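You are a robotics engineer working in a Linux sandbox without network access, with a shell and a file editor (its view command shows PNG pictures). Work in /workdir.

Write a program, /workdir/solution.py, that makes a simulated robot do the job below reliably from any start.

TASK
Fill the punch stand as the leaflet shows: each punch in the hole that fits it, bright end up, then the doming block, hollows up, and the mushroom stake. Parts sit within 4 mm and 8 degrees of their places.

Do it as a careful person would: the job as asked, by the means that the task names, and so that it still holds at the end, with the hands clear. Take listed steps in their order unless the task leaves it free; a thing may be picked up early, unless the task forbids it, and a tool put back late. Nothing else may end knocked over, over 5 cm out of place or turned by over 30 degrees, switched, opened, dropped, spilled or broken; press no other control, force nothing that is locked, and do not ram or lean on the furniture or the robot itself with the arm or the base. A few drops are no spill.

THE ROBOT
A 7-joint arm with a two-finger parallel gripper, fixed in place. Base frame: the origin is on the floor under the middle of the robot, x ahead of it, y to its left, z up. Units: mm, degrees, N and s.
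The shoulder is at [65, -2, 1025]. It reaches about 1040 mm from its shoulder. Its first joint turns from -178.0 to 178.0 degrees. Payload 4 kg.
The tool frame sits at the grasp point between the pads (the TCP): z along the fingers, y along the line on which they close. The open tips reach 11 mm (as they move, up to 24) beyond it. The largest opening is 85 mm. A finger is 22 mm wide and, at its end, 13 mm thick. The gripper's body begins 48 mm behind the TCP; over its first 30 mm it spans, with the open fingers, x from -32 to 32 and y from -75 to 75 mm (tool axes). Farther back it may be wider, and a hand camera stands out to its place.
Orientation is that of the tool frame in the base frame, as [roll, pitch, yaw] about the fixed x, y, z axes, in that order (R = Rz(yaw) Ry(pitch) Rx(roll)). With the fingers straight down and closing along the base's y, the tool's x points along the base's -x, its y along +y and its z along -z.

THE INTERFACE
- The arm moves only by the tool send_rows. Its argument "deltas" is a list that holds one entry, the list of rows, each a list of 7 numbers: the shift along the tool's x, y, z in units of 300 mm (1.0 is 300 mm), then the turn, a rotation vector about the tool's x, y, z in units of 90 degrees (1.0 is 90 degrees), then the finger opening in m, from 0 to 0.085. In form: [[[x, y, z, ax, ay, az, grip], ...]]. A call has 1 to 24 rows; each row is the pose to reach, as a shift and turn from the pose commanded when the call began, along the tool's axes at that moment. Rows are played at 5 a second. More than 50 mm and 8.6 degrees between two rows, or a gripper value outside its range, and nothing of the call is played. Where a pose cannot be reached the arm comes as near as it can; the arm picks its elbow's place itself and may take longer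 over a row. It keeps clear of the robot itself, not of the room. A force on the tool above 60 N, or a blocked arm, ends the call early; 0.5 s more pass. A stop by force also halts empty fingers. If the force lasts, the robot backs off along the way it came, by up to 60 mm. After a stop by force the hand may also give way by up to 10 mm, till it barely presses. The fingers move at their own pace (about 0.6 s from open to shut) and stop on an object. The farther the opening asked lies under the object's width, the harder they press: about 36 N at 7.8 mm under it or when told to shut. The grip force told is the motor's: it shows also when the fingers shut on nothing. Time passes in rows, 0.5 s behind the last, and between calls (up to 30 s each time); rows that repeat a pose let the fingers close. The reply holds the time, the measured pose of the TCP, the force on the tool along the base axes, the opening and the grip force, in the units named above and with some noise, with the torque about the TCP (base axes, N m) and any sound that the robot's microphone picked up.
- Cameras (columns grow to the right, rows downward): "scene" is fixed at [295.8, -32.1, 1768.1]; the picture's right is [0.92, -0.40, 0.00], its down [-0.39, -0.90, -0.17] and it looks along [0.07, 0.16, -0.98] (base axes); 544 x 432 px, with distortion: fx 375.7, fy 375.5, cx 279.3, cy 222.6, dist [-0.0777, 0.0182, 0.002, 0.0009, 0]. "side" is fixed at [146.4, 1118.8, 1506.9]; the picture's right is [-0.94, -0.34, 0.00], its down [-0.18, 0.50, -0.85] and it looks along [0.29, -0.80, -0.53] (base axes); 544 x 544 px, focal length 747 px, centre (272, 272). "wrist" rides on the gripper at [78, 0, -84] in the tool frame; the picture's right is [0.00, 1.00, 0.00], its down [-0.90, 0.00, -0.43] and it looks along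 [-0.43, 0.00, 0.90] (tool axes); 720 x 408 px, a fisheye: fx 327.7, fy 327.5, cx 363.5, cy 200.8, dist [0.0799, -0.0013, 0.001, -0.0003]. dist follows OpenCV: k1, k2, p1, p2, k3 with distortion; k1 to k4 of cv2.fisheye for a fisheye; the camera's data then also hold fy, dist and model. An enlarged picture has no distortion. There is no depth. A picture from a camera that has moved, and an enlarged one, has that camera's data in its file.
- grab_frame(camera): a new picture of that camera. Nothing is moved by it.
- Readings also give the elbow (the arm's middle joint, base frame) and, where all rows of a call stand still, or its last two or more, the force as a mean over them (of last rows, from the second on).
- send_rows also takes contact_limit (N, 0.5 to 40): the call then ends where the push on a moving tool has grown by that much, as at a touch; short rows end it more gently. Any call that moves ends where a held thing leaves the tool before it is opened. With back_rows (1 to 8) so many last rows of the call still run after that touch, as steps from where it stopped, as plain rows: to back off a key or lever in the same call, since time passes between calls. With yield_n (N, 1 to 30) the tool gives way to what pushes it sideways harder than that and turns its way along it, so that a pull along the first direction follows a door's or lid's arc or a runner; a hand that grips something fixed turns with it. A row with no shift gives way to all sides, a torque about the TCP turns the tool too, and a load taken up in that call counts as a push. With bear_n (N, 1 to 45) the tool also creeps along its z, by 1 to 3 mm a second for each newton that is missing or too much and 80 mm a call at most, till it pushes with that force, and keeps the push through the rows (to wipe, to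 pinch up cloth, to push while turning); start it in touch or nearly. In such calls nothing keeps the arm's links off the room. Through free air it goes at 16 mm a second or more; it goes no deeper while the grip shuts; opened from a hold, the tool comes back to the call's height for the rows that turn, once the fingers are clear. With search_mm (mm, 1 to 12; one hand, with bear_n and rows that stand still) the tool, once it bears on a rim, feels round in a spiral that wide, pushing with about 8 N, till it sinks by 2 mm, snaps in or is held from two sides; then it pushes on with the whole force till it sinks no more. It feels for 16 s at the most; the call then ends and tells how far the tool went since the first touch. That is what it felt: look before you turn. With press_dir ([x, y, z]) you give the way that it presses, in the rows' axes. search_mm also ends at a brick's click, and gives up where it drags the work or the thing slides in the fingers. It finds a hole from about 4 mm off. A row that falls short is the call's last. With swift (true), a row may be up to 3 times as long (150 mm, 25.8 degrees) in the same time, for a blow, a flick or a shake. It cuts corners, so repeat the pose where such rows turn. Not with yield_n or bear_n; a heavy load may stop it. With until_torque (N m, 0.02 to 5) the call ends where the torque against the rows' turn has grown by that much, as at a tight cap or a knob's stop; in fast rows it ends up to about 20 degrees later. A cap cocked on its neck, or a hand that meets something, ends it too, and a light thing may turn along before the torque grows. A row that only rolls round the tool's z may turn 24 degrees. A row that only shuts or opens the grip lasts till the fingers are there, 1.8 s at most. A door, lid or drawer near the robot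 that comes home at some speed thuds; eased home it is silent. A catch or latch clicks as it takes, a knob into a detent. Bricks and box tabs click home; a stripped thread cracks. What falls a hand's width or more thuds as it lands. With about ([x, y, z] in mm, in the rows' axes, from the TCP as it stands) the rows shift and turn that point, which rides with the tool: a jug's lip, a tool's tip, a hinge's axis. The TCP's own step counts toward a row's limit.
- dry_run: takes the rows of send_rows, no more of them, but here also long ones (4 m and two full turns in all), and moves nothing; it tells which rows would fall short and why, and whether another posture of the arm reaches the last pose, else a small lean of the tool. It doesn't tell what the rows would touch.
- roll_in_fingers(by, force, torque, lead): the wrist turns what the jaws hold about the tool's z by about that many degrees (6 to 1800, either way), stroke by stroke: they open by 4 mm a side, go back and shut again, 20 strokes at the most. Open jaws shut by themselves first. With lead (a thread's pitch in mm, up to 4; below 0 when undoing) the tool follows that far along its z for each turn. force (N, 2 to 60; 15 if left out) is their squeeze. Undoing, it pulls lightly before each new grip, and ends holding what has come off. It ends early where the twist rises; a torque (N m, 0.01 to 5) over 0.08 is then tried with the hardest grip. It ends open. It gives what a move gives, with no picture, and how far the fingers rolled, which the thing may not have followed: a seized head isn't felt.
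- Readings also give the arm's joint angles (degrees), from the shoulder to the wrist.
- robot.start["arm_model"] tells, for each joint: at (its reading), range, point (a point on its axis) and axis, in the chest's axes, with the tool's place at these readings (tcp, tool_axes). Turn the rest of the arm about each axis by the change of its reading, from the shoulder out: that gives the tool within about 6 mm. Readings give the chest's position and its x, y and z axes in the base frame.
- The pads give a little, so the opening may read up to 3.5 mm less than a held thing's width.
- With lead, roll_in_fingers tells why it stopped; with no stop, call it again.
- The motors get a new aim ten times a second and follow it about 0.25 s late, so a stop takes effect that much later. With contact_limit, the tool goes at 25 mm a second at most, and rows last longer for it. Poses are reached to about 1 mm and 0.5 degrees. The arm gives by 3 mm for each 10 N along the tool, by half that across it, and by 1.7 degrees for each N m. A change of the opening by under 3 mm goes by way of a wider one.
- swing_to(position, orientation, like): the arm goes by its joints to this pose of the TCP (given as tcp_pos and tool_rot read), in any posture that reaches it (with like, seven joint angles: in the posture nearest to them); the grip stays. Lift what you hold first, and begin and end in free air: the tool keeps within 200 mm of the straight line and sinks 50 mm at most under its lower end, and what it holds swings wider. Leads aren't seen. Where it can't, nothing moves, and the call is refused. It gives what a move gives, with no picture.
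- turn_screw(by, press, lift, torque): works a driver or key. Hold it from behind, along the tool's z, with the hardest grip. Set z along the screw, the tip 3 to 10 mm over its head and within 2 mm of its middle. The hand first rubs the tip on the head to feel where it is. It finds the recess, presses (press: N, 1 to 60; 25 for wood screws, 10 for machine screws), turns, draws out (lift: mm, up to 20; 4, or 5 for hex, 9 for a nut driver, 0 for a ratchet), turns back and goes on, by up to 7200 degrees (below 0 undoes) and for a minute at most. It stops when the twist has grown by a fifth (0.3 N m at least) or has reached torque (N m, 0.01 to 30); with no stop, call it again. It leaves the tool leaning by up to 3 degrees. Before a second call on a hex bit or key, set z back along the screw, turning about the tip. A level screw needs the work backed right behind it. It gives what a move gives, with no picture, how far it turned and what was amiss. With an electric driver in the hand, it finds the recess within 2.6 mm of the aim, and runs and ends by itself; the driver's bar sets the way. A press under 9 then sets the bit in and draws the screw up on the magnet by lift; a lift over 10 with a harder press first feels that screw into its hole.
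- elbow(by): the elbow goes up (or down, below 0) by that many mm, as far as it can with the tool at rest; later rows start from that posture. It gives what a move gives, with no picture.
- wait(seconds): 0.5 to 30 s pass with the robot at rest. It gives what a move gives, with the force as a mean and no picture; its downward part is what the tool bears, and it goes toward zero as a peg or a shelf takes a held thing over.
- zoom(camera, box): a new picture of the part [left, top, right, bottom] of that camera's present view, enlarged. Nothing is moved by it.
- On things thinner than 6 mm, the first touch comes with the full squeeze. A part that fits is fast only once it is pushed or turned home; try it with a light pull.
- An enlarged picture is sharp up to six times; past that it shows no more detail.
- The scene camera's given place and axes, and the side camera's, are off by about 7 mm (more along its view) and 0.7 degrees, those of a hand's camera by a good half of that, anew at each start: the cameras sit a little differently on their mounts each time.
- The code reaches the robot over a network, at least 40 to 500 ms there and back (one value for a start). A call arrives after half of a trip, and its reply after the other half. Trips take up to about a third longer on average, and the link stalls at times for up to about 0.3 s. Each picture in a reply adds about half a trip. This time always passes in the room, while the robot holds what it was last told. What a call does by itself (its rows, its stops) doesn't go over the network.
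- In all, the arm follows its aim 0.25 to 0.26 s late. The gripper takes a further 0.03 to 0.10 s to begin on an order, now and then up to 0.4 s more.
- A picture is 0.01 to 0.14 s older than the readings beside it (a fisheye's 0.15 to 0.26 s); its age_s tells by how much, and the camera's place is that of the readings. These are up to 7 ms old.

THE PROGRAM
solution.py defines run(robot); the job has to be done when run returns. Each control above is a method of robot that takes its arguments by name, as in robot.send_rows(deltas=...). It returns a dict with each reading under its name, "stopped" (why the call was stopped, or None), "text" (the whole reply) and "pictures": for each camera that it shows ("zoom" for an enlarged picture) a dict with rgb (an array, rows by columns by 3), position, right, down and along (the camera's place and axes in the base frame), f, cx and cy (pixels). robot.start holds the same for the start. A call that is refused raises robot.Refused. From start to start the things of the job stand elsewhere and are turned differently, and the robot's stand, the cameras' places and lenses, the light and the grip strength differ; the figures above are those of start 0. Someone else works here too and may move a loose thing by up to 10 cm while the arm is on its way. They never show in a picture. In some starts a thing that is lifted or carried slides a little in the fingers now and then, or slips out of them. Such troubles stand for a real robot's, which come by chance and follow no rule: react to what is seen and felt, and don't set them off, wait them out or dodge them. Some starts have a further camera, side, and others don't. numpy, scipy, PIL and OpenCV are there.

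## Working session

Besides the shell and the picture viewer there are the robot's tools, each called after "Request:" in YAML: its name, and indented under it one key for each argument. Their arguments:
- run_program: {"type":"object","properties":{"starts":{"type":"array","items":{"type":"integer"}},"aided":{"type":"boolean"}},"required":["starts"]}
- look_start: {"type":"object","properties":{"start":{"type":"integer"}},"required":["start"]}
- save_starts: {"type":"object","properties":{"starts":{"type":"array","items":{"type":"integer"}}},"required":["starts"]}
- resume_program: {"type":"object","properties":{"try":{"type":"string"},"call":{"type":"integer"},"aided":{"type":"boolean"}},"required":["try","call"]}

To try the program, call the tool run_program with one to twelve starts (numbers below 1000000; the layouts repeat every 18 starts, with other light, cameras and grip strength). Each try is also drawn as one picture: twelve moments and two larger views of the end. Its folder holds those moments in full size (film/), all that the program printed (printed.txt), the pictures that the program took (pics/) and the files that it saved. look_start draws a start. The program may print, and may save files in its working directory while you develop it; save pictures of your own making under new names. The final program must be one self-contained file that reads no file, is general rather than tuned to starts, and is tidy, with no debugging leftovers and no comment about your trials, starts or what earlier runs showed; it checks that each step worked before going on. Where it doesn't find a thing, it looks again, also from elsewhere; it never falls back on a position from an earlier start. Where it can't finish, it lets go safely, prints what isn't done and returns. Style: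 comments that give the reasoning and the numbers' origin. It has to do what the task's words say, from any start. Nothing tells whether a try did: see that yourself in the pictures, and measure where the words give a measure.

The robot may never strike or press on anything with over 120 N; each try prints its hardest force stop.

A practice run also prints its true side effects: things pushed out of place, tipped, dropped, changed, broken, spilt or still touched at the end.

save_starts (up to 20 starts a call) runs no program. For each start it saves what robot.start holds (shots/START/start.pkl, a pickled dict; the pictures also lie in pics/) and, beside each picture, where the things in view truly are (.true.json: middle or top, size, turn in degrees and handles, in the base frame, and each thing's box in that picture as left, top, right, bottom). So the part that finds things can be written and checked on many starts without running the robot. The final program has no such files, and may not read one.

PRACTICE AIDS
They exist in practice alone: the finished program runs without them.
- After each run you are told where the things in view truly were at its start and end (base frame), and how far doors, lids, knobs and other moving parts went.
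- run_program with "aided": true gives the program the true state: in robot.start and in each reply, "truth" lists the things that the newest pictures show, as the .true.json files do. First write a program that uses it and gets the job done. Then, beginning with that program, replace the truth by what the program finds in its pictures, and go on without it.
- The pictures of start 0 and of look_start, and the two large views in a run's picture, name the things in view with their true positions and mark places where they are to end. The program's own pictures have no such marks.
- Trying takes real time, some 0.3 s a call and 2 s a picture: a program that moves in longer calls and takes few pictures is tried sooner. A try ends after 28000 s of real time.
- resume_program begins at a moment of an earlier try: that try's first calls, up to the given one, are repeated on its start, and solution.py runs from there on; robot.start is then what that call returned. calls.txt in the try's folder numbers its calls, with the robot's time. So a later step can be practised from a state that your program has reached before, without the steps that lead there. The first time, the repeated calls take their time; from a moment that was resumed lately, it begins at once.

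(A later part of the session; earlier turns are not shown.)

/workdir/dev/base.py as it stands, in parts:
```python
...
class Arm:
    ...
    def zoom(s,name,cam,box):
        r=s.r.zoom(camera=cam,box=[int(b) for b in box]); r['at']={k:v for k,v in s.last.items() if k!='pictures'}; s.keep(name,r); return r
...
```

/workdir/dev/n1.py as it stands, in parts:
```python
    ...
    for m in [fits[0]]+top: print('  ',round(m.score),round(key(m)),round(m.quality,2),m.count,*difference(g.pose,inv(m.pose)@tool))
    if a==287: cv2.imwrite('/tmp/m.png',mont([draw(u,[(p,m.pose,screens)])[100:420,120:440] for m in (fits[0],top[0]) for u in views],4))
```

```bash
cd /workdir && cat src/d_plan.py
```

```text
# ---------------------------------------------------------------- planning

GAP = 12.0          # the fingers open this much wider than what they take or leave
STAND_OFF = 60.0    # length of the straight approach and retreat along the fingers
HOVER = 14.0        # a carried part stops this far over the rim or rest it goes to
LEAST_SLOPE = 0.28  # the fingers point down by at least this sine, which keeps the forearm off the bench

# One carry: the grasp, the pose the part is taken to and whether that is its seat, how far short
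# of it the fingers must let go, the postures before the approach and over the goal, and its cost.
Leg = namedtuple('Leg', 'grasp goal seated short before over cost')


def effort(change):
    """A cost for a change of posture; the last joint counts least, as it only rolls the hand."""
    return np.abs(change) @ [1, 1, 1, 1, 1, 1, 0.4] / 300


class Planner:
    """What is known of the bench, and the moves that are free of it."""

    def __init__(self, arm, parts):
        self.arm, self.parts = arm, parts
        self.board = self.stand = self.leaflet = None
        self.hands = {}
        self.dice = np.random.default_rng(0)

    def hand(self, opening):
        opening = round(min(opening, FULL_OPENING))
        if opening not in self.hands:
            self.hands[opening] = hand_points(opening)
        return self.hands[opening]

    # ---- what is in the way

    def bench(self):
        """The table, the board, the leaflet and the wall behind it."""
        length, width, height = np.array(BOARD_SIZE) / [2, 2, 1]
        if self.leaflet is None:
            # Unless it has been measured, all the room is kept free in which it may stand.
            foot, half = self.board @ shift(length + 8, 0, -height), 340
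        else:
            # Its ends are measured to about 4.
            foot, half = self.leaflet @ shift(x=-5), LEAFLET_SIZE[1] / 2 + 5
        return [(self.board, (-length - 120, -900, -200), (500, 900, -height)),
                (self.board, (-length, -width, -height), (length, width, 0)),
                (foot @ turn(y=LEAFLET_LEAN), (0, -half, 0), (200, half, LEAFLET_SIZE[0] + 14)),
                (self.board, (length + 220, -900, 0), (900, 900, 1200))]

    def racks(self):
        return [(self.board, low, high) for low, high in RAILS + [HOLDER]]

    def loose(self, *but):
        """The stand and the parts."""
        length, width, height = np.array(STAND_SIZE) / [2, 2, 1]
        boxes = [] if self.stand is None else [(self.stand, (-length, -width, -height), (length, width, 0))]
        return boxes + [box for part in self.parts if part not in but for box in part.placed_boxes()]

    def screens(self, *but):
        """What may hide something from the camera."""
        return Obstacles(self.bench() + self.racks() + self.loose(*but))

    def obstacles(self, *but):
        """What the hand must keep off.  Past the board's ends there may be other things, up to 60 over it."""
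        free = max([BOARD_SIZE[1] / 2 + 100] + [abs(carry(inv(self.board), part.pose[:3, 3])[1]) + 90
                                                for part in self.parts if part.pose is not None])
        beyond = [(self.board, (-400, y, 0), (500, y + 500, 60)) for y in (free, -free - 500)]
        return Obstacles(self.bench() + self.racks() + self.loose(*but) + beyond)

    def clearance(self, obstacles, opening, poses):
        return min(obstacles.distance(carry(pose, self.hand(opening)), 4) for pose in poses)

    # ---- ways for the arm

    def is_free(self, path, points, obstacles, margin, floor):
        """Whether the hand's points and the arm's links stay clear along straight moves of the joints."""
        steps = [np.linspace(a, b, int(np.abs(b - a).max() / 2.5) + 2)[1:] for a, b in zip(path, path[1:])]
        poses, places, _ = self.arm.forward(np.vstack(steps))
        elbows, wrists = places[:, 3], places[:, 5]
        links = np.vstack([elbows, (elbows + wrists) / 2])
        # The links are 50 in radius; the hand also keeps off the arm's own column.
        hands = np.vstack([poses[:, :3, 3], places[:, 6]])
        if obstacles.distance(links, 70) < 70 or norm(hands[:, :2] - self.arm.points[0, :2], axis=1).min() < 140:
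            return False
        if (poses[:, 2, :3] @ points.T + poses[:, 2, 3:]).min() < floor:
            return False
        return all(obstacles.distance(carry(pose, points), margin) >= margin for pose in poses)

    def route(self, start, end, points, obstacles, loaded, least_rise=0):
        """Postures that lead from one posture to another, or None.

        The joints turn evenly while the TCP is held to a level line, as low as
        is free: that keeps a load over the board and close to it.
        """
        ends = self.arm.forward(np.array([start, end]))[0]
        margin = min(10, min(obstacles.distance(carry(pose, points)) for pose in ends) - 1)
        # Parts may have been moved unseen, so the way does not dip toward the board either.
        floor = min(self.board[2, 3] + 70, min(carry(pose, points)[:, 2].min() for pose in ends) - 3)
        span = np.abs(end - start).max()
        if (not loaded or span < 8) and not least_rise:
            path = np.linspace(start, end, int(span / 60) + 2)
            if self.is_free(path, points, obstacles, margin + 10 * (span > 30 and margin == 10), floor):
                return list(path[1:])
        count = int(max(span / (30 if loaded else 45), norm(ends[1, :3, 3] - ends[0, :3, 3]) / 150)) + 2
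        for rise in least_rise + np.array([0, 30, 60, 100, 150, 220, 300]):
            line = np.linspace(ends[0], ends[1], count)
            line[:, 2, 3] = ends[:, 2, 3].max() + rise
            bends = self.arm.solve(np.linspace(start, end, count), line, place_only=True)[0]
            path = [start]
            for posture in [*bends, end]:
                if np.abs(posture - path[-1]).max() > 1:
                    path.append(posture)
            if len(path) == 1 or self.is_free(path, points, obstacles, margin, floor):
                return path[1:-1] + [end]
        return None

    def vantage(self, target, distance, tilt, yaws, now, earlier=None):
        """A posture in which the camera sees the target about `tilt` from above, heading for one of the `yaws`.

        If an `earlier` place of the camera is given, it is to be well apart from that, so that depth shows.
        """
        wishes = np.array([(t, y) for t in range(-30, 51, 10) for y in range(-180, 180, 30)], float)
        goals = np.array([shift(*target) @ turn(z=y) @ turn(y=180 - t) @ turn(z=90) @ shift(z=-distance)
                          for t, y in wishes]) @ inv(CAMERA)
        hand, obstacles = self.hand(FULL_OPENING), self.obstacles()
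        cost = np.abs(wishes[:, 0] - tilt) / 8
        if yaws is not None:
            cost += np.abs((wishes[:, 1:] - yaws + 180) % 360 - 180).min(1) / 30
        eyes = (goals @ CAMERA)[:, :3, 3]
        if earlier is not None:
            cost += 30 * np.maximum(0, 0.5 - norm(eyes - earlier, axis=1) / distance)
        # The line of sight should be free from 35 before the target on.
        cost += [3 * obstacles.hides((eye * 35 + target * (distance - 35))[None] / distance, eye)[0] for eye in eyes]
        seeds = np.tile([heading(target - self.arm.shoulder), 35, 0, 85, 0, 60, 0], (len(goals), 1))
        seeds[:, 6] = seeds[:, 0] - wishes[:, 1]
        postures, off = self.arm.solve(np.vstack([seeds, np.tile(now, (len(goals), 1))]), np.vstack([goals, goals]))
        postures = (postures + 180) % 360 - 180
        cost = np.tile(cost, 2) + self.arm.strain(postures) + effort(postures - now)
        for i in np.argsort(cost):
            if off[i] < 1 and np.isfinite(cost[i]):
                if obstacles.distance(carry(self.arm.pose(postures[i]), hand)) > 25:
                    return postures[i]
        raise Setback('there is no place to look from')

    # ---- places for the parts

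    def is_seat(self, part, pose):
        """Whether this pose is in the part's hole, within the 4 mm and 8 degrees that are allowed."""
        seat = part.seats(self.stand)[0]
        x, y, z = part.middle(pose) - part.middle(seat)
        # A deep hole holds a punch or the stake upright and aligned, so a lean is the camera's error, as is a
        # reading below the hole's bottom.  The block could stick aslant in its recess, or go in four ways.
        axes, lean = ((0, 2), 5) if isinstance(part, Block) else ((2,), 10)
        return (np.hypot(x, y) < 3.5 and -6 < z < 3
                and all(pose[:3, i] @ seat[:3, i] > np.cos(np.radians(lean)) for i in axes))

    def is_seated(self, part):
        return part.sure and self.is_seat(part, part.pose)

    def likely_poses(self, part):
        """Where a part may well be: in its seat, stuck halfway there, as last seen, or the stake in its holder."""
        poses = [shift(z=part.depth * share) @ part.seats(self.stand)[0] for share in (0, 0.3, 0.6)]
        poses += [] if part.pose is None else [part.pose]
        return poses + [self.board @ HOLDER_TOP @ shift(z=-20)] if isinstance(part, Stake) else poses

    def jams(self, part):
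        """Poses in which a part sticks aslant in the mouth of its hole, or the stake in that of its holder."""
        mouths = [shift(z=part.depth) @ part.seats(self.stand)[0]] + [self.board @ HOLDER_TOP] * isinstance(part, Stake)
        return [mouth @ shift(z=-part.depth / 3) @ turn(*lean)
                for mouth in mouths for angle in (8, 16, 24) for lean in ring(angle, 0, 16)]

    def stances(self, part):
        """Poses in which a part that has fallen upright stays standing on the stand, clear of its hole."""
        places = product(*(np.arange(2 - size / 2, size / 2, 4) for size in STAND_SIZE[:2]))
        return self.stand @ [shift(*place) for place in places if norm(np.subtract(place, part.hole[:2])) > 15]

    def lift(self, part, pose):
        """How far straight up frees the part from a hole, holder or notch at this pose."""
        depth = 10
        for top, size in ((self.stand, STAND_SIZE), (self.board @ HOLDER_TOP, np.subtract(*HOLDER[::-1]))):
            points = carry(inv(top) @ pose, part.points)
            depth = -points[(np.abs(points[:, :2]) < np.divide(size[:2], 2)).all(1), 2].min(initial=-depth)
        return HOVER + depth

    def berths(self, part):
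        """Places on the racks for a punch, as the pose midway between the rails that it lies on and its overhang."""
        if not isinstance(part, Punch):
            return []
        racked = sorted((other for other in self.parts if other.notch is not None), key=lambda p: p.notch[1, 3])
        if part.is_round:
            # Its own notch, or one that a shank at least as wide has left.
            return [(other.notch, OVERHANG) for other in racked if other.shank[1] >= part.shank[1]]
        # A flat one lies on the rails' tops between two notches.  There, and slid along by 7, the
        # rails leave more room for a slanted grip.
        tops = [(a.notch + b.notch) / 2 @ shift(0, (a.shank[1] - b.shank[1]) / 4, RAIL_HEIGHT - NOTCH_HEIGHT)
                for a, b in zip(racked, racked[1:]) if b.notch[1, 3] - a.notch[1, 3] < 60]
        return list(product(tops, (OVERHANG + 7, OVERHANG)))

    def rests(self, part):
        """Places to put the part down for a new grip; the nearest on the racks come first."""
        things = Obstacles(self.loose(part))
        berths = [(self.board @ place, overhang) for place, overhang in self.berths(part)]
        for place, overhang in sorted(berths, key=lambda berth: norm(berth[0][:3, 3] - part.pose[:3, 3])):
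            for way, (lying, height) in product((0, 180), zip(part.lying, part.shank)):
                rest = place @ shift(z=height / 2) @ turn(z=way) @ lying @ shift(z=-overhang)
                if things.distance(carry(rest, part.points)) > 8:
                    yield rest
        # What does not roll can also go on the mat, at the roomiest spot of either half.
        things = Obstacles(self.racks() + self.loose(part))
        for lying, side in () if part.is_round else product(part.lying[:part.steady], (1, -1)):
            spots = [self.board @ shift(x, side * y) for x in range(-130, 131, 20) for y in range(0, 321, 20)]
            spot = max(spots, key=lambda s: things.distance(carry(s, ring(1, 15, 3)), 80)
                       - norm(s[:2, 3] - self.arm.shoulder[:2]) / 20)
            for way in range(0, 360, 45):
                rest = part.laid(spot @ turn(z=way), lying)
                if things.distance(carry(rest, part.points)) > 8:
                    yield rest

    # ---- carries

    def grips(self, part, grasps, source, obstacles):
        """The best free grasp of each family on the part lying at `source`, with its cost."""
        best = {}
        for grasp in sorted(grasps, key=lambda g: g.cost):
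            pick = source @ grasp.pose
            cost, known = grasp.cost + 1.5 * part.failures[grasp.family], best.get(grasp.family, (np.inf,))[0]
            if pick[2, 2] > -LEAST_SLOPE or cost >= known or not self.arm.within_reach(pick):
                continue
            # A few of the hand's points rule out most grasps quickly.
            if obstacles.distance(carry(pick, self.hand(grasp.width + GAP)[::11]), 1) < 1:
                continue
            room = self.clearance(obstacles, grasp.width + GAP, [pick])
            if room >= 1:
                room = min(room, self.clearance(obstacles, grasp.width, [pick]),
                           self.clearance(obstacles, grasp.width + GAP, [pick @ shift(z=-d) for d in (12, 25, 45)]))
            cost += max(0, 2.5 - room) ** 2
            if room >= 1 and cost < known:
                best[grasp.family] = cost, grasp
        return list(best.values())

    def shortfall(self, part, grasp, goal, seated, obstacles, held):
        """How far above `goal` the part must be let go for the hand to stay free, or None.

        With half of its depth in the hole a part is guided, and slides the rest of the way.
        A plan keeps 1.5 to spare, which may be used up once the part is `held` and measured.
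        """
        opening = grasp.width + GAP
        for spare in (1.5, 0) if held else (1.5,):
            for short in np.arange(0, (part.depth / 2 + 3 if seated else 8) - 2 * spare, 2.0):
                place = shift(z=short) @ goal @ grasp.pose
                if self.clearance(obstacles, opening, [place]) >= spare + seated:
                    way = [shift(z=20) @ place, shift(z=40) @ place, place @ shift(z=-20), place @ shift(z=-STAND_OFF)]
                    if self.clearance(obstacles, opening, way) >= spare:
                        return short
                    break
        return None

    def leg(self, part, source, grips, goals, seated, now, held=False):
        """The best carry from `source` to one of the goals, or None; `held` says that the part is in the hand."""
        obstacles = self.obstacles(part)
        options = []
        for (cost, grasp), goal in product(grips, goals):
            place = goal @ grasp.pose
            if place[2, 2] < -LEAST_SLOPE and self.arm.within_reach(place):
                options.append((cost + norm(difference(source, goal)[1]) / 150, grasp, goal))
        least, best, picks = np.inf, None, {}
        for cost, grasp, goal in sorted(options, key=lambda option: option[0]):
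            if cost >= least:
                break
            if grasp.family not in picks:
                pick = source @ grasp.pose
                way = [pick @ shift(z=-STAND_OFF), pick, shift(z=self.lift(part, source)) @ pick]
                picks[grasp.family] = (now[None], now[None], np.zeros(1)) if held else self.arm.postures(way, now)
            before, lifted, pick_strain = picks[grasp.family]
            short = self.shortfall(part, grasp, goal, seated, obstacles, held) if len(before) else None
            if short is None:
                continue
            place = shift(z=short) @ goal @ grasp.pose
            way = [shift(z=self.lift(part, goal)) @ goal @ grasp.pose, place, place @ shift(z=-STAND_OFF)]
            over, _, place_strain = self.arm.postures(way, lifted[np.argsort(pick_strain)[:12]])
            if not len(over):
                continue
            travel = effort(lifted[:, None] - over) + effort(before - now)[:, None] / 4
            total = cost + short / (10 if seated else 2) + pick_strain[:, None] + place_strain + travel
            points = np.vstack([self.hand(grasp.width), carry(inv(grasp.pose), part.points)])
            for i, j in zip(*np.unravel_index(np.argsort(total, None)[:24:4], total.shape)):
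                if total[i, j] < least and self.route(lifted[i], over[j], points, obstacles, True) is not None:
                    least, best = total[i, j], Leg(grasp, goal, seated, short, before[i], over[j], total[i, j])
        return best

    def plan(self, part, now, held=None, direct=True):
        """The next carry for this part; `held` is the grasp on it, if it is in the hand already.

        Best is straight to its seat, then to a rest from which it can be seated, then to any other rest.
        """
        obstacles, seats = self.obstacles(part), part.seats(self.stand)
        if part.is_round and not held and abs(part.pose[2, 2]) > 0.9:
            # Standing, it looks the same from all sides; it is taken from the one that has most room.
            part.pose = max((part.pose @ twin for twin in part.twins[:9]),
                            key=lambda pose: len(self.grips(part, part.grasps, pose, obstacles)))
        grips = [(0, held)] if held else self.grips(part, part.grasps, part.pose, obstacles)
        leg = self.leg(part, part.pose, grips, seats, True, now, bool(held)) if direct else None
        if leg is not None:
            return leg
        if not held:
            grips += self.grips(part, part.spare, part.pose, obstacles)
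        twins = [turn(z=a) for a in range(-40, 41, 20)] if part.is_round else part.twins
        ways, detours = [], []
        for rest in self.rests(part) if grips else ():
            if not held and norm(carry(rest, part.points) - carry(part.pose, part.points), axis=1).max() < 5:
                continue
            leg = self.leg(part, part.pose, grips, [rest @ twin for twin in twins], False, now, bool(held))
            regrips = leg and self.grips(part, part.grasps, rest, obstacles)
            if not regrips:
                continue
            detours.append(leg)
            sequel = self.leg(part, rest, regrips, seats, True, leg.over)
            # The second carry counts double: it must still be possible with the part a little off its rest.
            ways += [(leg.cost + 2 * sequel.cost, leg)] if sequel else []
            # Easy carries cost about 3 each.  The longer the search takes, the more may be paid.
            if any(cost < 9 + len(ways) for cost, _ in ways):
                break
        if ways:
            return min(ways, key=lambda way: way[0])[1]
        if not detours:
            raise Setback('the arm cannot take it anywhere from where it is')
        # A random choice keeps the part from going back and forth between the same two rests.
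        return detours[self.dice.integers(len(detours))]

    def blockers(self, part):
        """The neighbours that keep the fingers from a part: first those that alone do so, then the nearest."""
        def is_free_without(*others):
            return bool(self.grips(part, [*part.grasps, *part.spare], part.pose, self.obstacles(part, *others)))

        gaps = {other: Obstacles(other.placed_boxes()).distance(carry(part.pose, part.points), 60)
                for other in self.parts if other is not part and other.sure}
        near = [other for other in gaps if gaps[other] < 60]
        return sorted(near, key=lambda p: (not is_free_without(p), gaps[p])) if is_free_without(*near) else []

    def drags(self, part):
        """Level shifts, shortest first, that slide a part to where it can be gripped from above."""
        obstacles, middle, axis = self.obstacles(part), part.middle(part.pose), heading(part.pose[:3, 2])
        # If it leans on something, it will fall flat.
        flat = part.laid(shift(*middle[:2], part.heights(part.pose).min()) @ turn(z=axis), part.lying[0])
        grasps = [grasp for grasp in [*part.grasps, *part.spare] if (flat @ grasp.pose)[2, 2] < -0.95]
        # It has to stay on what it lies on; of the table, only a strip of 45 round the board is certain.
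        table = self.board, (-230, -415, -50), (230, 415, -BOARD_SIZE[2])
        floors = Obstacles([table, self.bench()[1], *self.loose(*self.parts)])
        under = ring(15, part.heights(part.pose).min() - 4, 4) + [*middle[:2], 0]
        points = carry(part.pose, part.points) + [0, 0, 3]
        touch = min(0, obstacles.distance(points))
        ways = [axis, axis + 180, *heading(self.board[:3, 0]) + np.arange(0, 360, 45)]
        # If no way is free, its ends may scrape along something: it swings round under the fingers.
        for scrape, length, way in product((touch - 1.5, touch - 6), range(25, 180, 15), ways):
            # Across its axis, a round one would roll out from under the fingers.
            if part.is_round and abs(np.cos(np.radians(way - axis))) < 0.9:
                continue
            ahead = turn(z=way)[:3, 0]
            if (floors.hides(under + length * ahead, middle + [0, 0, 1e4]).all()
                    and all(obstacles.distance(points + gone * ahead) > scrape for gone in range(5, length + 10, 5))
                    and self.grips(part, grasps, shift(*length * ahead) @ flat, obstacles)):
                yield (length + 8) * ahead      # the part lags behind the hand, which gives sideways

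    def press(self, part, step, now):
        """The pose of the shut fingers on top of a part, to drag it by `step`, and the posture over that; or None."""
        obstacles, side = self.obstacles(part), turn(z=heading(part.pose[:3, 2]))[:3, 1]
        level = shift(z=part.heights(part.pose).max() + fingertip(0))
        # Pressed ahead of its middle, the part trails straight.  The tips are 22 by 26, so they may be 8 off its axis.
        spots = sorted(carry(part.pose, np.outer(part.crest, [0, 0, 1])), key=lambda spot: -spot @ step)
        for off, spot, yaw in product((0, 4, -4, 8, -8), spots, heading(self.board[:3, 0]) + np.arange(0, 360, 45)):
            pose = level @ shift(*(spot + off * side)[:2]) @ turn(z=yaw) @ turn(y=180)
            way = [shift(z=STAND_OFF) @ pose] + [shift(*share * step) @ pose for share in np.linspace(0, 1, 12)]
            if self.clearance(obstacles, 0, way) > 1.5:
                postures, _, strain = self.arm.postures(way[::2], now)
                if len(postures):
                    return pose, postures[(strain + effort(postures - now)).argmin()]
        return None
```

```bash
cd /workdir && cut -c1-150 runs/035_start840017/calls.txt | head -5; wc -l runs/035_start840017/calls.txt; ls runs/035_start840017/pics | grep png | tr '\n' ' '; cat dev/trace.py
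```

```text
1 0.9 s zoom
2 5.0 s swing_to
3 6.3 s wait
4 6.6 s zoom
5 10.7 s swing_to
437 runs/035_start840017/calls.txt
000_scene.png 000_side.png 000_wrist.png 001_zoom.png 005_zoom.png 013_zoom.png 023_zoom.png 028_zoom.png 033_zoom.png 038_zoom.png 043_zoom.png 048_zoom.png 052_zoom.png 059_zoom.png 063_zoom.png 066_zoom.png 070_zoom.png 076_zoom.png 082_zoom.png 097_zoom.png 103_zoom.png 115_zoom.png 132_zoom.png 141_zoom.png 150_zoom.png 165_zoom.png 174_zoom.png 177_zoom.png 182_zoom.png 196_zoom.png 206_zoom.png 214_zoom.png 229_zoom.png 237_zoom.png 249_zoom.png 264_zoom.png 269_zoom.png 279_zoom.png 294_zoom.png 300_zoom.png 310_zoom.png 327_zoom.png 336_zoom.png 344_zoom.png 361_zoom.png 369_zoom.png 372_zoom.png 378_zoom.png 395_zoom.png 398_zoom.png 405_zoom.png 412_zoom.png 416_zoom.png 422_zoom.png 436_zoom.png 445_zoom.png 453_zoom.png 467_zoom.png 474_zoom.png 478_zoom.png 482_zoom.png 

# ---- development only: tracing
import pickle, time, traceback, functools
np.set_printoptions(precision=1, suppress=True, linewidth=200)
LOG = []; TRUTH = {}; JOB = []
OUT = open('trace.txt', 'w'); _print = print
def print(*a): _print(*a); _print(*a, file=OUT, flush=True)
def P(*a): _print('%6.1f' % JOB[0].arm.reading['t'], *a, file=OUT, flush=True)
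def Q(*a): _print(*a, file=OUT, flush=True)
def wrap(cls, name):
    def deco(f):
        old = getattr(cls, name)
        setattr(cls, name, lambda self, *a, **k: f(old, self, *a, **k))
    return deco
def terr(p):
    t = TRUTH.get(p.name)
    return '' if t is None or p.pose is None else f"err {p.middle(p.pose) - t['centre']} tilt {t['tilt']} yaw {t['yaw']}"
def desc(p):
    B = JOB[0].planner.board
    if p.pose is None: return 'nowhere'
    return f"at {p.middle(p.pose)} board {carry(inv(B), p.middle(p.pose))} axis {B[:3,:3].T @ p.pose[:3,2]} sure {p.sure} {terr(p)}"
@wrap(Job, '__init__')
def _(old, self, robot): old(self, robot); JOB.append(self)
@wrap(Eyes, 'picture')
def _(old, self, camera, box):
    r = self.arm.robot.zoom(camera=camera, box=[int(e) for e in box]); p = r['pictures']['zoom']
    for t in r.get('truth') or []: TRUTH[t['name']] = t
    q = dict(p); q['png'] = cv2.imencode('.jpg', q.pop('rgb'), [cv2.IMWRITE_JPEG_QUALITY, 97, cv2.IMWRITE_JPEG_SAMPLING_FACTOR, cv2.IMWRITE_JPEG_SAMPLING_FACTOR_444])[1]
    pl = self.planner; stack = [f.name for f in traceback.extract_stack() if f.name not in ('_', '<lambda>')]
    LOG.append(dict(tag=[n for n in stack if n not in ('snap', 'look', 'picture', 'pair')][-1], t=self.arm.reading['t'], pic=q, tool=self.arm.pose, width=self.arm.width, truth=r.get('truth'), poses=[x.pose for x in pl.parts],
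        sure=[x.sure for x in pl.parts], notches=[x.notch for x in pl.parts], stand=pl.stand, board=pl.board, mount=self.mount, plain=self.plain, posture=self.arm.posture,
        k=pl.parts.index(self.arm.part) if self.arm.part else '', grasp=tuple(self.arm.grasp) if self.arm.part else None))
    return p
@wrap(Eyes, 'snap')
def _(old, self, target, radius):
    v = old(self, target, radius); LOG[-1].update(target=target, radius=radius); return v
LAST = []
_fit = fit
def fit(shape, *a, **k):
    m = _fit(shape, *a, **k); LAST.append((shape, m)); return m
@wrap(Eyes, 'survey_bench')
def _(old, self, sw):
    LAST.clear()
    try: return old(self, sw)
    finally: P('bench', self.planner.stand[:3, 3] if self.planner.stand is not None else None, 'mount', *difference(np.eye(4), self.mount), 'q', [round(float(m.quality), 2) for s, m in LAST], 'board', *(difference(self.planner.stand, self.planner.board) if self.planner.stand is not None else ()))
@wrap(Eyes, 'recognise')
def _(old, self, views, wanted):
    LAST.clear(); t = time.process_time(); found = old(self, views, wanted)
    P('recognise #%d' % (len(LOG) - 2), views[-1][0].target, len(LAST), 'fits', round(time.process_time() - t), 's')
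    for p in wanted:
        ms = sorted([m for s, m in LAST if s is p], key=lambda m: -m.score)
        if p in found or p.pose is not None: Q('         ', p.name[:12], [(round(m.score), round(float(m.quality), 2), round(m.support)) for m in ms[:2]], desc(p) if p in found else 'NOT FOUND')
    return found
@wrap(Eyes, 'confirm')
def _(old, self, part, *a):
    LAST.clear(); r = old(self, part, *a); m = LAST[-1][1]; h = shift(z=part.length / 2)
    P('  confirm #%d' % (len(LOG) - 1), 'ok' if r else 'NO', round(float(m.quality), 2), round(m.score), *difference(part.pose @ h, m.pose @ h), terr(part)); return r
@wrap(Eyes, 'stand_has_moved')
def _(old, self, view):
    r = old(self, view); m = LAST[-1][1]; P('  stand', 'NO' if r else 'ok', round(float(m.quality), 2), m.count, difference(self.planner.stand, m.pose)[0]); return r
@wrap(Eyes, 'measure_grasp')
def _(old, self, view):
    LAST.clear(); n = len(LOG) - 1; g = old(self, view); part = self.arm.part; before = terr(part); keep = part.pose; part.pose = self.arm.pose @ inv(g.pose)
    P('  grasp #%d' % n, len(LAST), 'q0 %.2f q1 %.2f best %.2f' % (LAST[0][1].quality, LAST[:2][-1][1].quality, max(m.quality for s, m in LAST)), *difference(self.arm.grasp.pose, g.pose), 'w', self.arm.width, before[:22], '->', terr(part)); part.pose = keep
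    return g
@wrap(Planner, 'plan')
def _(old, self, part, now, held=None, direct=True):
    t = time.process_time(); leg = old(self, part, now, held, direct); g = leg.grasp
    P('PLAN' if not held else 'REPLAN', part.name, 'seat' if leg.seated else 'REST', g.family, 'tip', (inv(turn(z=g.family[0])) @ g.pose @ shift(z=fingertip(g.width)))[[0, 2], 3], 'cost %.1f' % g.cost, 'short', leg.short, leg.before.round(), leg.over.round(), round(time.process_time() - t), 's')
    return leg
@wrap(Arm, 'call')
def _(old, self, control, **k):
    t0 = self.reading['t']
    try: r = old(self, control, **k)
    except Setback as e:
        P('  !', type(e).__name__, control, e, 'since', t0, self.reading['tcp_pos'], self.posture.round(), np.round(k.get('like', [])), k.get('position', '')); raise
    if r or 'search_mm' in k: P('  stop', control, str(r)[:110], self.reading['tcp_pos'], 'F', self.reading['force'], self.reading['text'][-250:].replace('\n', ' | ') if 'search_mm' in k else '')
    if 'like' in k and np.abs(self.posture - k['like']).max() > 12: P('  posture off', self.posture.round(), np.round(k['like']))
    if 'sound' in self.reading['text']: P('  sound', [l for l in self.reading['text'].split('\n') if 'sound' in l])
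    return r
@wrap(Job, 'pick')
def _(old, self, part, leg):
    old(self, part, leg); P('  lifted w', self.arm.width, 'of', leg.grasp.width, *difference(leg.grasp.pose, self.arm.grasp.pose))
@wrap(Job, 'lower')
def _(old, self, part, leg):
    r = old(self, part, leg); P('  lowered', r, 'short', leg.short, 'left', (part.pose - leg.goal)[:3, 3], 'F', self.arm.reading['force']); return r
@wrap(Job,'drag')
def _(old,self,part,step,pose,before):
    P('DRAG',desc(part),'by',self.planner.board[:3,:3].T@step); old(self,part,step,pose,before); P(' dragged',np.array(self.arm.reading['tcp_pos'])-pose[:3,3],'F',self.arm.reading['force'])
_run = run
def run(robot):
    try: _run(robot)
    except BaseException: print(traceback.format_exc())
    finally:
        job = JOB[0]
        try:
            job.eyes.picture('scene', (0, 0, 544, 432))
            for p in job.parts:
                t = TRUTH.get(p.name)
                if t: Q('FINAL', p.name, (np.array(t['centre']) - p.middle(p.seats(job.planner.stand)[0])), 'tilt', t['tilt'], 'yaw', round((t['yaw'] + 90 - heading(job.planner.stand[:3, 0]) + 180) % 360 - 180))
        except Exception as e: print(e)
        P('end, cpu', round(time.process_time())); pickle.dump(LOG, open('log.pkl', 'wb'))
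```

```bash
cd /workdir && cat src/g_eyes.py
```

```text
# ---------------------------------------------------------------- finding things

# Qualities.  The right shape in the right place has 0.8 to 0.9 and a wrong one under 0.65; but bright steel
# that mirrors the wood round it has weak edges, so less is asked of a part that is just where it is expected.
GOOD_FIT, FAIR_FIT = 0.7, 0.58


class Eyes:
    """Takes the pictures, and keeps the planner's places of things up to date."""

    def __init__(self, arm, planner):
        self.arm, self.planner = arm, planner
        self.mount = np.eye(4)      # the wrist camera's true pose in the frame that it is said to have
        self.plain = 0.0            # yellowness of mat and wood; steel has 0.2 less, brass 0.5 more
        holes = [part.hole for part in planner.parts]
        slots = [centred(*hole[2:], 0) + [*hole[:2], 0] for hole in holes if len(hole) == 4]
        bores = [ring(hole[2] / 2, 0, 20) + [*hole[:2], 0] for hole in holes if len(hole) == 3]
        self.stand = Fixture([centred(*STAND_SIZE[:2], 0)] + slots, bores)
        self.board = Fixture([centred(*MAT_SIZE, 0)] + [oblong(a[0], b[0], a[1], b[1], b[2]) for a, b in RAILS])
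        face = carry(turn(y=LEAFLET_LEAN - 90) @ shift(LEAFLET_SIZE[0] / 2), centred(*LEAFLET_SIZE, 0))
        self.leaflet = Fixture([], [np.linspace(a, b, 100) for a, b in zip(face, np.roll(face, 1, 0))])

    def picture(self, camera, box):
        return self.arm.robot.zoom(camera=camera, box=[int(edge) for edge in box])['pictures']['zoom']

    def snap(self, target, radius):
        """A wrist picture of what lies within `radius` of the target, from where the arm rests."""
        self.arm.call('wait', seconds=0.5)      # a picture is up to 0.26 s old
        lens, tool = self.arm.robot.start['pictures']['wrist'], self.arm.pose
        ray = carry(inv(tool @ CAMERA), target)
        # In a fisheye picture, distances from the centre go with the angle from its axis.
        angle = np.arccos(ray[2] / norm(ray))
        middle = [lens['cx'], lens['cy']] + lens['f'] * ray[:2] / norm(ray) / np.sinc(angle / np.pi)
        half, size = lens['f'] * np.arctan(radius / norm(ray)), lens['rgb'].shape[1::-1]
        middle = np.clip(middle, 20, np.subtract(size, 20))
        view = View(self.picture('wrist', np.clip([*middle - half, *middle + half], 0, size * 2)), self.mount)
        view.hide(carry(tool, np.vstack(solid)) for solid in finger_solids(self.arm.width))
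        view.target, view.radius = target, radius
        return view

    def look(self, target, radius, tilt=0, yaws=None, earlier=None):
        self.arm.travel(self.planner.vantage(target, 200 + 0.75 * radius, tilt, yaws, self.arm.posture, earlier))
        if self.arm.part is None and self.arm.opening < FULL_OPENING:
            self.arm.grip(FULL_OPENING)
        return self.snap(target, radius)

    # ---- the board and the stand

    def glimpse_board(self):
        """The board's rough pose from the scene camera: a green oblong, its x away from the robot."""
        height, width = self.arm.robot.start['pictures']['scene']['rgb'].shape[:2]
        view = View(self.picture('scene', (0, 0, width, height)))
        green = np.clip(-view.redness / 0.35 - 0.3, 0, 1)
        chart, places = view.from_above(green, np.array([200, 0, BOARD_TOP]), 1100, 8)
        # The template is the mat without the stand's footprint.
        mat = [oblong(-179, 179, 120, 364, 0), oblong(-179, 179, -364, -120, 0),
               oblong(-179, -115, -120, 120, 0), oblong(65, 179, -120, 120, 0)]
        _, place, angles = matches(chart, places, mat, 30, 1, 3)[0]
        board = shift(*place) @ turn(z=angles[0])
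        return board if board[:3, 0] @ (place - self.planner.arm.shoulder) > 0 else board @ turn(z=180)

    def find_stand(self):
        """The stand's pose, and the wide view that shows it: an oblong of wood on the green, with its holes."""
        board = self.planner.board
        for x, y, tilt in ((0, 0, 0), (0, 0, 20), (-80, 220, 0), (-80, -220, 0), (-120, 0, 0)):
            view = self.look(carry(board, np.array([x, y, 15])), 240, tilt)
            chart, places = view.from_above(np.clip(view.redness / 0.4, -0.5, 0.5), view.target + [0, 0, 30], 320, 4)
            fits = [fit(self.stand, shift(*place) @ turn(z=angle), [view], 12, (20, 20, 10, 0.05, 0.05, 5))
                    for _, place, angles in matches(chart, places, [centred(*STAND_SIZE[:2], 0)], 20, 2, 3)
                    for angle in angles]
            best = max(fits, key=lambda match: match.score)
            if best.quality > FAIR_FIT and best.support > 150:
                return best.pose, view
        raise Setback('the stand cannot be found')

    def survey_bench(self, swivel):
        """Find the stand and the board, and fit the camera's mount; gives the wide views that were taken.

        The near views are taken from three sides of the stand, turned on by `swivel`.
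        """
        planner, self.mount = self.planner, np.eye(4)
        planner.board = self.glimpse_board()
        planner.stand, first = self.find_stand()
        self.plain = np.median(first.from_above(first.yellowness, planner.stand[:3, 3], 80, 2)[0])
        # Views from several sides tell the camera's offset, those from far apart how it is turned.
        yaw = heading(planner.stand[:3, 0]) + swivel
        near = [self.look(planner.stand[:3, 3], 150, 30, [yaw + way]) for way in (90, 0, -90)]
        wide = [self.look(carry(planner.stand, np.array([25, y, -30])), 240) for y in (-240, 240)] + [first]
        match = fit(self.stand, planner.stand, near + wide, 30, (10, 10, 10, 0.05, 0.05, 3), calibrate=True)
        # The arm's poses are good to about 1 mm, so a view may be off by that much; twice that is a fault.
        for view in near:
            alone = fit(self.stand, match.pose, [view], 3, (2, 2, 2, 0.1, 0.1, 0.3))
            if alone.quality < FAIR_FIT or norm(difference(match.pose, alone.pose)[0]) > 2:
                raise Setback('the views of the stand do not agree')
        self.mount, planner.stand = match.mount, match.pose
        # The stand belongs 25 before the board's middle; if it has been moved, the scene camera's guess is nearer.
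        under = planner.stand @ shift(25, 0, -STAND_SIZE[2])
        glimpsed = shift(*planner.board[:2, 3], under[2, 3]) @ turn(z=heading(planner.board[:3, 0]))
        planner.board = max((fit(self.board, guess, wide, reach, (reach, reach, 0.01, 0.01, 0.01, 2))
                             for guess, reach in ((under, 2.5), (glimpsed, 20))), key=lambda match: match.score).pose
        return wide

    def stand_has_moved(self, view):
        """Whether enough of the stand should show in this view, but its edges are not there."""
        match = fit(self.stand, self.planner.stand, [view], 2, (1, 1, 0.1, 0.01, 0.01, 0.3), self.planner.screens())
        return match.count >= 30 and match.quality < 0.45

    def follow_stand(self):
        """Find the stand anew; what is seated in it has moved with it."""
        old, (pose, view) = self.planner.stand, self.find_stand()
        views = [view, self.look(pose[:3, 3], 150, 30)]
        seated = [part for part in self.planner.parts if self.planner.is_seated(part)]
        self.planner.stand = fit(self.stand, pose, views, 4, (5, 5, 0.5, 0.05, 0.05, 2)).pose
        for part in seated:
            part.pose = self.planner.stand @ inv(old) @ part.pose

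    def measure_leaflet(self):
        """Fit the leaflet's outline once, so that the hand may work next to it; gives whether that is done now."""
        planner, board = self.planner, self.planner.board
        if planner.leaflet is not None:
            return False
        # It is expected some 30 behind the board and within 100 of its middle; one view goes to each end.
        ends = carry(board, np.array([[240, -210, 20], [240, 210, 20]]))
        guesses = [board @ shift(215, y, -BOARD_SIZE[2]) for y in range(-100, 101, 20)]
        screens = Obstacles(planner.racks() + planner.loose())
        with suppress(*MISHAPS):
            views = [self.look(end, 160, 30, [heading(board[:3, 0])]) for end in ends]
            fits = [fit(self.leaflet, guess, views, 20, (20, 20, 0.01, 0.01, 0.01, 4), screens) for guess in guesses]
            best = max(fits, key=lambda match: match.score)
            if best.quality > GOOD_FIT and best.support > 20:
                planner.leaflet = best.pose
        return planner.leaflet is not None

    # ---- loose parts

    def metal(self, part, view):
        """How much each pixel looks like the part; brass may also glare as white as steel."""
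        steel = np.clip((self.plain - view.yellowness) / 0.15 - 0.3, 0, 1)
        brass = np.clip((view.yellowness - self.plain) / 0.25 - 0.5, 0, 1)
        return (steel if part.colour == 'steel' else np.maximum(brass, 0.7 * steel)).astype(np.float32)

    def candidates(self, part, view, count, ways=None):
        """(contrast, pose) for what looks like the part from above, lying on the board, stand, table or a rack."""
        found, board = [], self.planner.board
        # Each level: its top, its size, and whether the part is sought on it or round it.
        levels = [(board, BOARD_SIZE, 1), (self.planner.stand, STAND_SIZE, 1),
                  (board @ shift(z=-BOARD_SIZE[2]), BOARD_SIZE, -1)]
        levels += [(board @ shift(x, y, NOTCH_HEIGHT), RACK_SIZE, 1) for x, y in RACKS if isinstance(part, Punch)]
        extent, cell = 1.4 * view.radius, view.radius / 80
        # Floor and paper are as grey as steel, but a disc of 70 fits into them, counting what is out of sight.
        disc = cv2.getStructuringElement(cv2.MORPH_ELLIPSE, (int(35 / cell) * 2 + 1,) * 2)
        for lying, (level, size, side) in product(part.lying[:ways], levels):
            lying = lying @ shift(z=-part.length / 2)
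            outlines = [carry(lying, solid) for solid in part.solids]
            # Seen from above, the outline lies at the mean height of the part's outer third.
            heights, spans = np.vstack(outlines)[:, 2], norm(np.vstack(outlines)[:, :2], axis=1)
            waist = heights[spans > spans.max() * 2 / 3].mean()
            middle = np.array([*view.target[:2], level[2, 3] + waist - heights.min()])
            chart, places = view.from_above(self.metal(part, view), middle, extent, cell)
            unseen = 1 - view.from_above(1, middle, extent, cell)[0]
            chart -= np.minimum(chart, cv2.morphologyEx(chart + unseen, cv2.MORPH_OPEN, disc))
            chart *= side * (np.abs(carry(inv(level), places)[..., :2]) - np.divide(size[:2], 2)).max(2) < 30
            if chart.max() > 0.5:
                found += [(contrast, shift(*place) @ shift(z=-waist) @ turn(z=angle) @ lying)
                          for contrast, place, angles in matches(chart, places, outlines, 6, count)
                          for angle in angles if contrast > 0.2]
        return found

    def coverage(self, part, pose, variants, views):
        """For each variant of the pose: how much more metal there is just inside its outline than just outside."""
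        scores = 0
        for view in views:
            points, normals = view.contour(part, pose, 3)
            outward = normals @ view.camera[:3, :2].T @ pose[:3, :3]
            metal = self.metal(part, view) * view.visible
            for offset in (-2, 2):
                probes = (points + offset * outward) @ variants[:, :3, :3].swapaxes(1, 2) + variants[:, None, :3, 3]
                scores = scores - offset * view.sample(metal, view.project(probes)).mean(1)
        return scores

    def triangulate(self, part, pose, views):
        """Slide a candidate along the first view's ray, and tip it if it lies, until it covers metal in all views."""
        middle = part.middle(pose)
        ray = views[0].camera[:3, 3] - middle
        tips = (0, -7, 7, -14, 14, -22, 22, -30, 30, -40, 40) if abs(pose[2, 2]) < 0.5 else (0,)
        tipped = [shift(*middle) @ turn(*np.cross(pose[:3, 2], [0, 0, tip])) @ shift(*-middle) @ pose @ shift(z=along)
                  for tip in tips for along in ((0, -5, 5) if abs(tip) > 20 else (0,))]
        poses = np.array([shift(*ray * rise / ray[2]) @ one for one in tipped for rise in range(-18, 55, 3)])
        return poses[self.coverage(part, pose, poses, views).argmax()]

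    def guesses(self, part, views):
        """Rough poses of whatever may be the part, wherever it has come to rest."""
        jams = [pose for pose in self.planner.jams(part) if views[0].sees(part.middle(pose)[None])[0]]
        found = sorted(jams, key=lambda pose: -self.coverage(part, pose, pose[None], views)[0])[:2]
        spots = self.planner.stances(part)
        spots = spots[views[0].sees(spots[:, :3, 3])]
        if len(spots):
            found.append(spots[self.coverage(part, spots[len(spots) // 2], spots, views).argmax()])
        return found + [guess for _, pose in self.candidates(part, views[0], 3)
                        for guess in (pose, self.triangulate(part, pose, views))]

    def sightings(self, part, views):
        """Fits of the part that are good enough to be true."""
        screens, found = self.planner.screens(part), []
        for guess, reach in product(self.planner.likely_poses(part), (1.5, 4)):
            if views[0].sees(part.middle(guess)[None])[0]:
                match = fit(part, guess, views, reach, [reach] * 6, screens)
                # Where the pictures cannot tell two poses apart, the expected one wins.
                if match.quality > FAIR_FIT and part.is_near(match.pose, guess, 3.5, 5):
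                    found.append(match._replace(score=match.score + 15))
                elif match.quality > GOOD_FIT:
                    found.append(match)
        others = []
        if not any(match.quality > 0.78 and match.support > 20 for match in found):
            others = [fit(part, guess, views, reach, (5, 5, 5, 6, 6, 9), screens)
                      for guess in self.guesses(part, views) for reach in (4, 8)]
        # The best fits may still have it end for end, or a quarter turn off.
        others += [fit(part, pose, views, reach, (3, 3, 3, 3, 3, 3), screens)
                   for match in sorted(found + others, key=lambda match: -match.score)[:2]
                   for pose in part.look_alikes(match.pose) + [match.pose] for reach in (1.5, 3)]
        # One edge of some other thing can pass for a part that is sunk into it.
        found += [m for m in others if m.quality > GOOD_FIT and screens.distance(part.middle(m.pose)[None]) > 0]
        return [match for match in found if match.score > 35]

    def recognise(self, pairs, wanted):
        """Find those of the wanted parts that the pairs of views show, and set their places; the best fits go first."""
        planner, found = self.planner, []
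        fits = [(match, part) for views in pairs for part in wanted for match in self.sightings(part, views)]
        for match, part in sorted(fits, key=lambda pair: -pair[0].score):
            taken = [p.middle(p.pose) for p in planner.parts if p in found or p.sure and p is not part]
            if part not in found and all(norm(part.middle(match.pose) - place) > 10 for place in taken):
                part.pose = part.upright(match.pose)
                # Outside its hole, it is only sure if both views show it well; a whole punch scores over 100.
                # The bench has many long edges, so a lying punch must show its ends too, or half of their 24 points.
                is_strip = isinstance(part, Punch) and abs(match.pose[2, 2]) < 0.7 and match.ends < 12
                is_clear = match.support > 20 and match.score > 65 and not is_strip
                part.sure = is_clear or planner.is_seat(part, match.pose)
                found.append(part)
        return found

    def pair(self, target, radius, yaws=None):
        """Views of a place from above and from the side."""
        above = self.look(target, radius)
        return [above, self.look(target, radius, 35, yaws, above.camera[:3, 3])]

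    def inspect(self, target, wanted, radius, yaws=None):
        """Look at a place; gives the wanted parts that are there."""
        return self.recognise([self.pair(target, radius, yaws)], wanted)

    def search(self, part, target, radius):
        """Look for the part at one place, and for all others whose places are in doubt."""
        if carry(inv(self.planner.board), target)[0] > BOARD_SIZE[0] / 2:
            self.measure_leaflet()
        if part in self.inspect(target, [other for other in self.planner.parts if not other.sure], radius):
            # If it showed only at the edge of a view, or half hidden: go right over it, and look from its sides.
            for yaw in (90, -90):
                if not part.sure:
                    self.inspect(part.middle(part.pose), [part], 100, [heading(part.pose[:3, 2]) + yaw])

    def find(self, part, hints=()):
        """Look for the part at the hints, then where it was last, then all over the bench (twice at the most)."""
        board, part.sure = self.planner.board, False
        likely = list(hints) + ([] if part.pose is None else [part.middle(part.pose)]) or [board[:3, 3]]
        spots = [*product((-90, 100), range(-450, 451, 180)), *product((-240, 270), (-400, -220, 220, 400))]
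        everywhere = [carry(board, np.array([x, y, 0])) for x, y in spots if part.misses < 2]
        done = []
        for target in likely + sorted(everywhere, key=lambda place: norm(place[:2] - likely[0][:2])):
            if any(norm(target[:2] - place) < 50 for place in done):
                continue
            with suppress(*MISHAPS):    # a place that the arm cannot look at is passed over
                self.search(part, np.array([*target[:2], board[2, 3] + 25]), 140 if done else 120)
            if part.sure:
                return
            done.append(target[:2])
        part.misses += 1
        raise Setback('it cannot be found')

    def confirm(self, part, lenient=False):
        """Whether a picture from where the hand is shows the part as it is thought to lie.

        If `lenient`, a poor fit will do, and so will a part that is all but hidden by its neighbours.
        """
        view, screens = self.snap(part.middle(part.pose), 62), self.planner.screens(part)
        fits = [fit(part, part.pose, [view], reach, [reach / 2] * 6, screens) for reach in (1.5, 3)]
        slack = 1.6 if lenient else 1
        return lenient and fits[0].count < 20 or any(part.is_near(match.pose, part.pose, 2.5 * slack, 4 * slack)
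                                                     for match in fits if match.quality > GOOD_FIT / slack)

    def measure_grasp(self, view):
        """The grasp as it is now.  Between the pads a part can slide along the tool's x and z, and swing about y."""
        arm, part, tool, expected = self.arm, self.arm.part, self.arm.pose, self.arm.part.pose
        pads, screens = tool @ shift(z=fingertip(arm.width) - 9), self.planner.screens(part)
        best = fit(part, expected, [view], 1.5, (1, 0.5, 1, 0.7, 1, 1), screens, pads)
        if best.quality < 0.8:
            # The hole's edges lie close behind the part, and may pass for its own.  In a second picture
            # from higher up the background has moved, while the part has stayed the same.
            arm.move(shift(z=18) @ tool)
            views = [view, self.snap(part.middle(part.pose), view.radius)]
            views[1].camera = tool @ inv(arm.pose) @ views[1].camera
            fits = [fit(part, expected, views, 1.5, (1, 0.5, 1, 0.7, 1, 1), screens, pads)]
            fits += [fit(part, pads @ shift(x, 0, z) @ turn(y=swing) @ inv(pads) @ expected, views, 4,
                         (3, 0.5, 3, 0.7, 5, 1.5), screens, pads)
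                     for x, z, swing in product((0, -5, 5), (0, -5, 5, 10), (0, -10, 10, -22, 22, -36, 36))]
            # Most likely it sits much as it was gripped: each mm and degree away from that has to be earned.
            # More is asked of a flat punch, as the pads' edges can pass for its long sides.
            doubt = 50 if isinstance(part, FlatPunch) else 30
            best = max(fits, key=lambda m: m.score - min(doubt, 3 * part.departure(expected, m.pose).sum()))
        # Seen end on, a slim punch shows too little; it is then taken to sit as it was gripped.
        return arm.grasp._replace(pose=inv(best.pose) @ tool) if best.quality > FAIR_FIT else arm.grasp
```

```bash
cd /workdir && grep zoom runs/035_start840017/calls.txt | awk '{printf "%s@%s ", $1,$2}'; echo; python3 - <<'E'
import glob,cv2,numpy as np,os
fs=sorted(glob.glob('runs/035_start840017/pics/*zoom.png'))[:40]
tiles=[]
for f in fs:
    im=cv2.imread(f); h,w=im.shape[:2]; s=240/max(h,w); im=cv2.resize(im,None,fx=s,fy=s,interpolation=cv2.INTER_AREA)
    t=np.zeros((240,240,3),np.uint8); t[:im.shape[0],:im.shape[1]]=im; cv2.putText(t,os.path.basename(f)[:3],(5,22),0,.7,(0,255,255),2); tiles.append(t)
cv2.imwrite('/tmp/m.png',np.vstack([np.hstack(tiles[i:i+8]) for i in range(0,40,8)]))
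E
```

```text
1@0.9 4@6.6 10@22.5 17@41.8 21@50.2 25@58.0 29@65.4 33@73.8 37@81.1 40@85.7 45@99.5 48@134.9 51@140.0 54@164.9 59@178.6 64@190.4 77@213.6 82@223.8 93@247.1 108@274.3 116@288.1 124@300.9 138@328.0 146@343.1 149@347.5 153@354.1 166@376.7 175@391.6 183@406.5 197@430.0 204@443.8 215@468.0 229@492.0 234@502.4 243@519.5 257@545.2 263@556.6 272@575.4 288@604.0 297@619.2 305@635.7 321@665.2 328@679.5 331@683.8 337@696.0 353@725.5 356@729.0 363@743.9 369@755.2 373@762.2 379@777.8 392@802.6 401@816.5 409@828.3 422@848.5 429@864.8 433@870.6 437@877.5 
```

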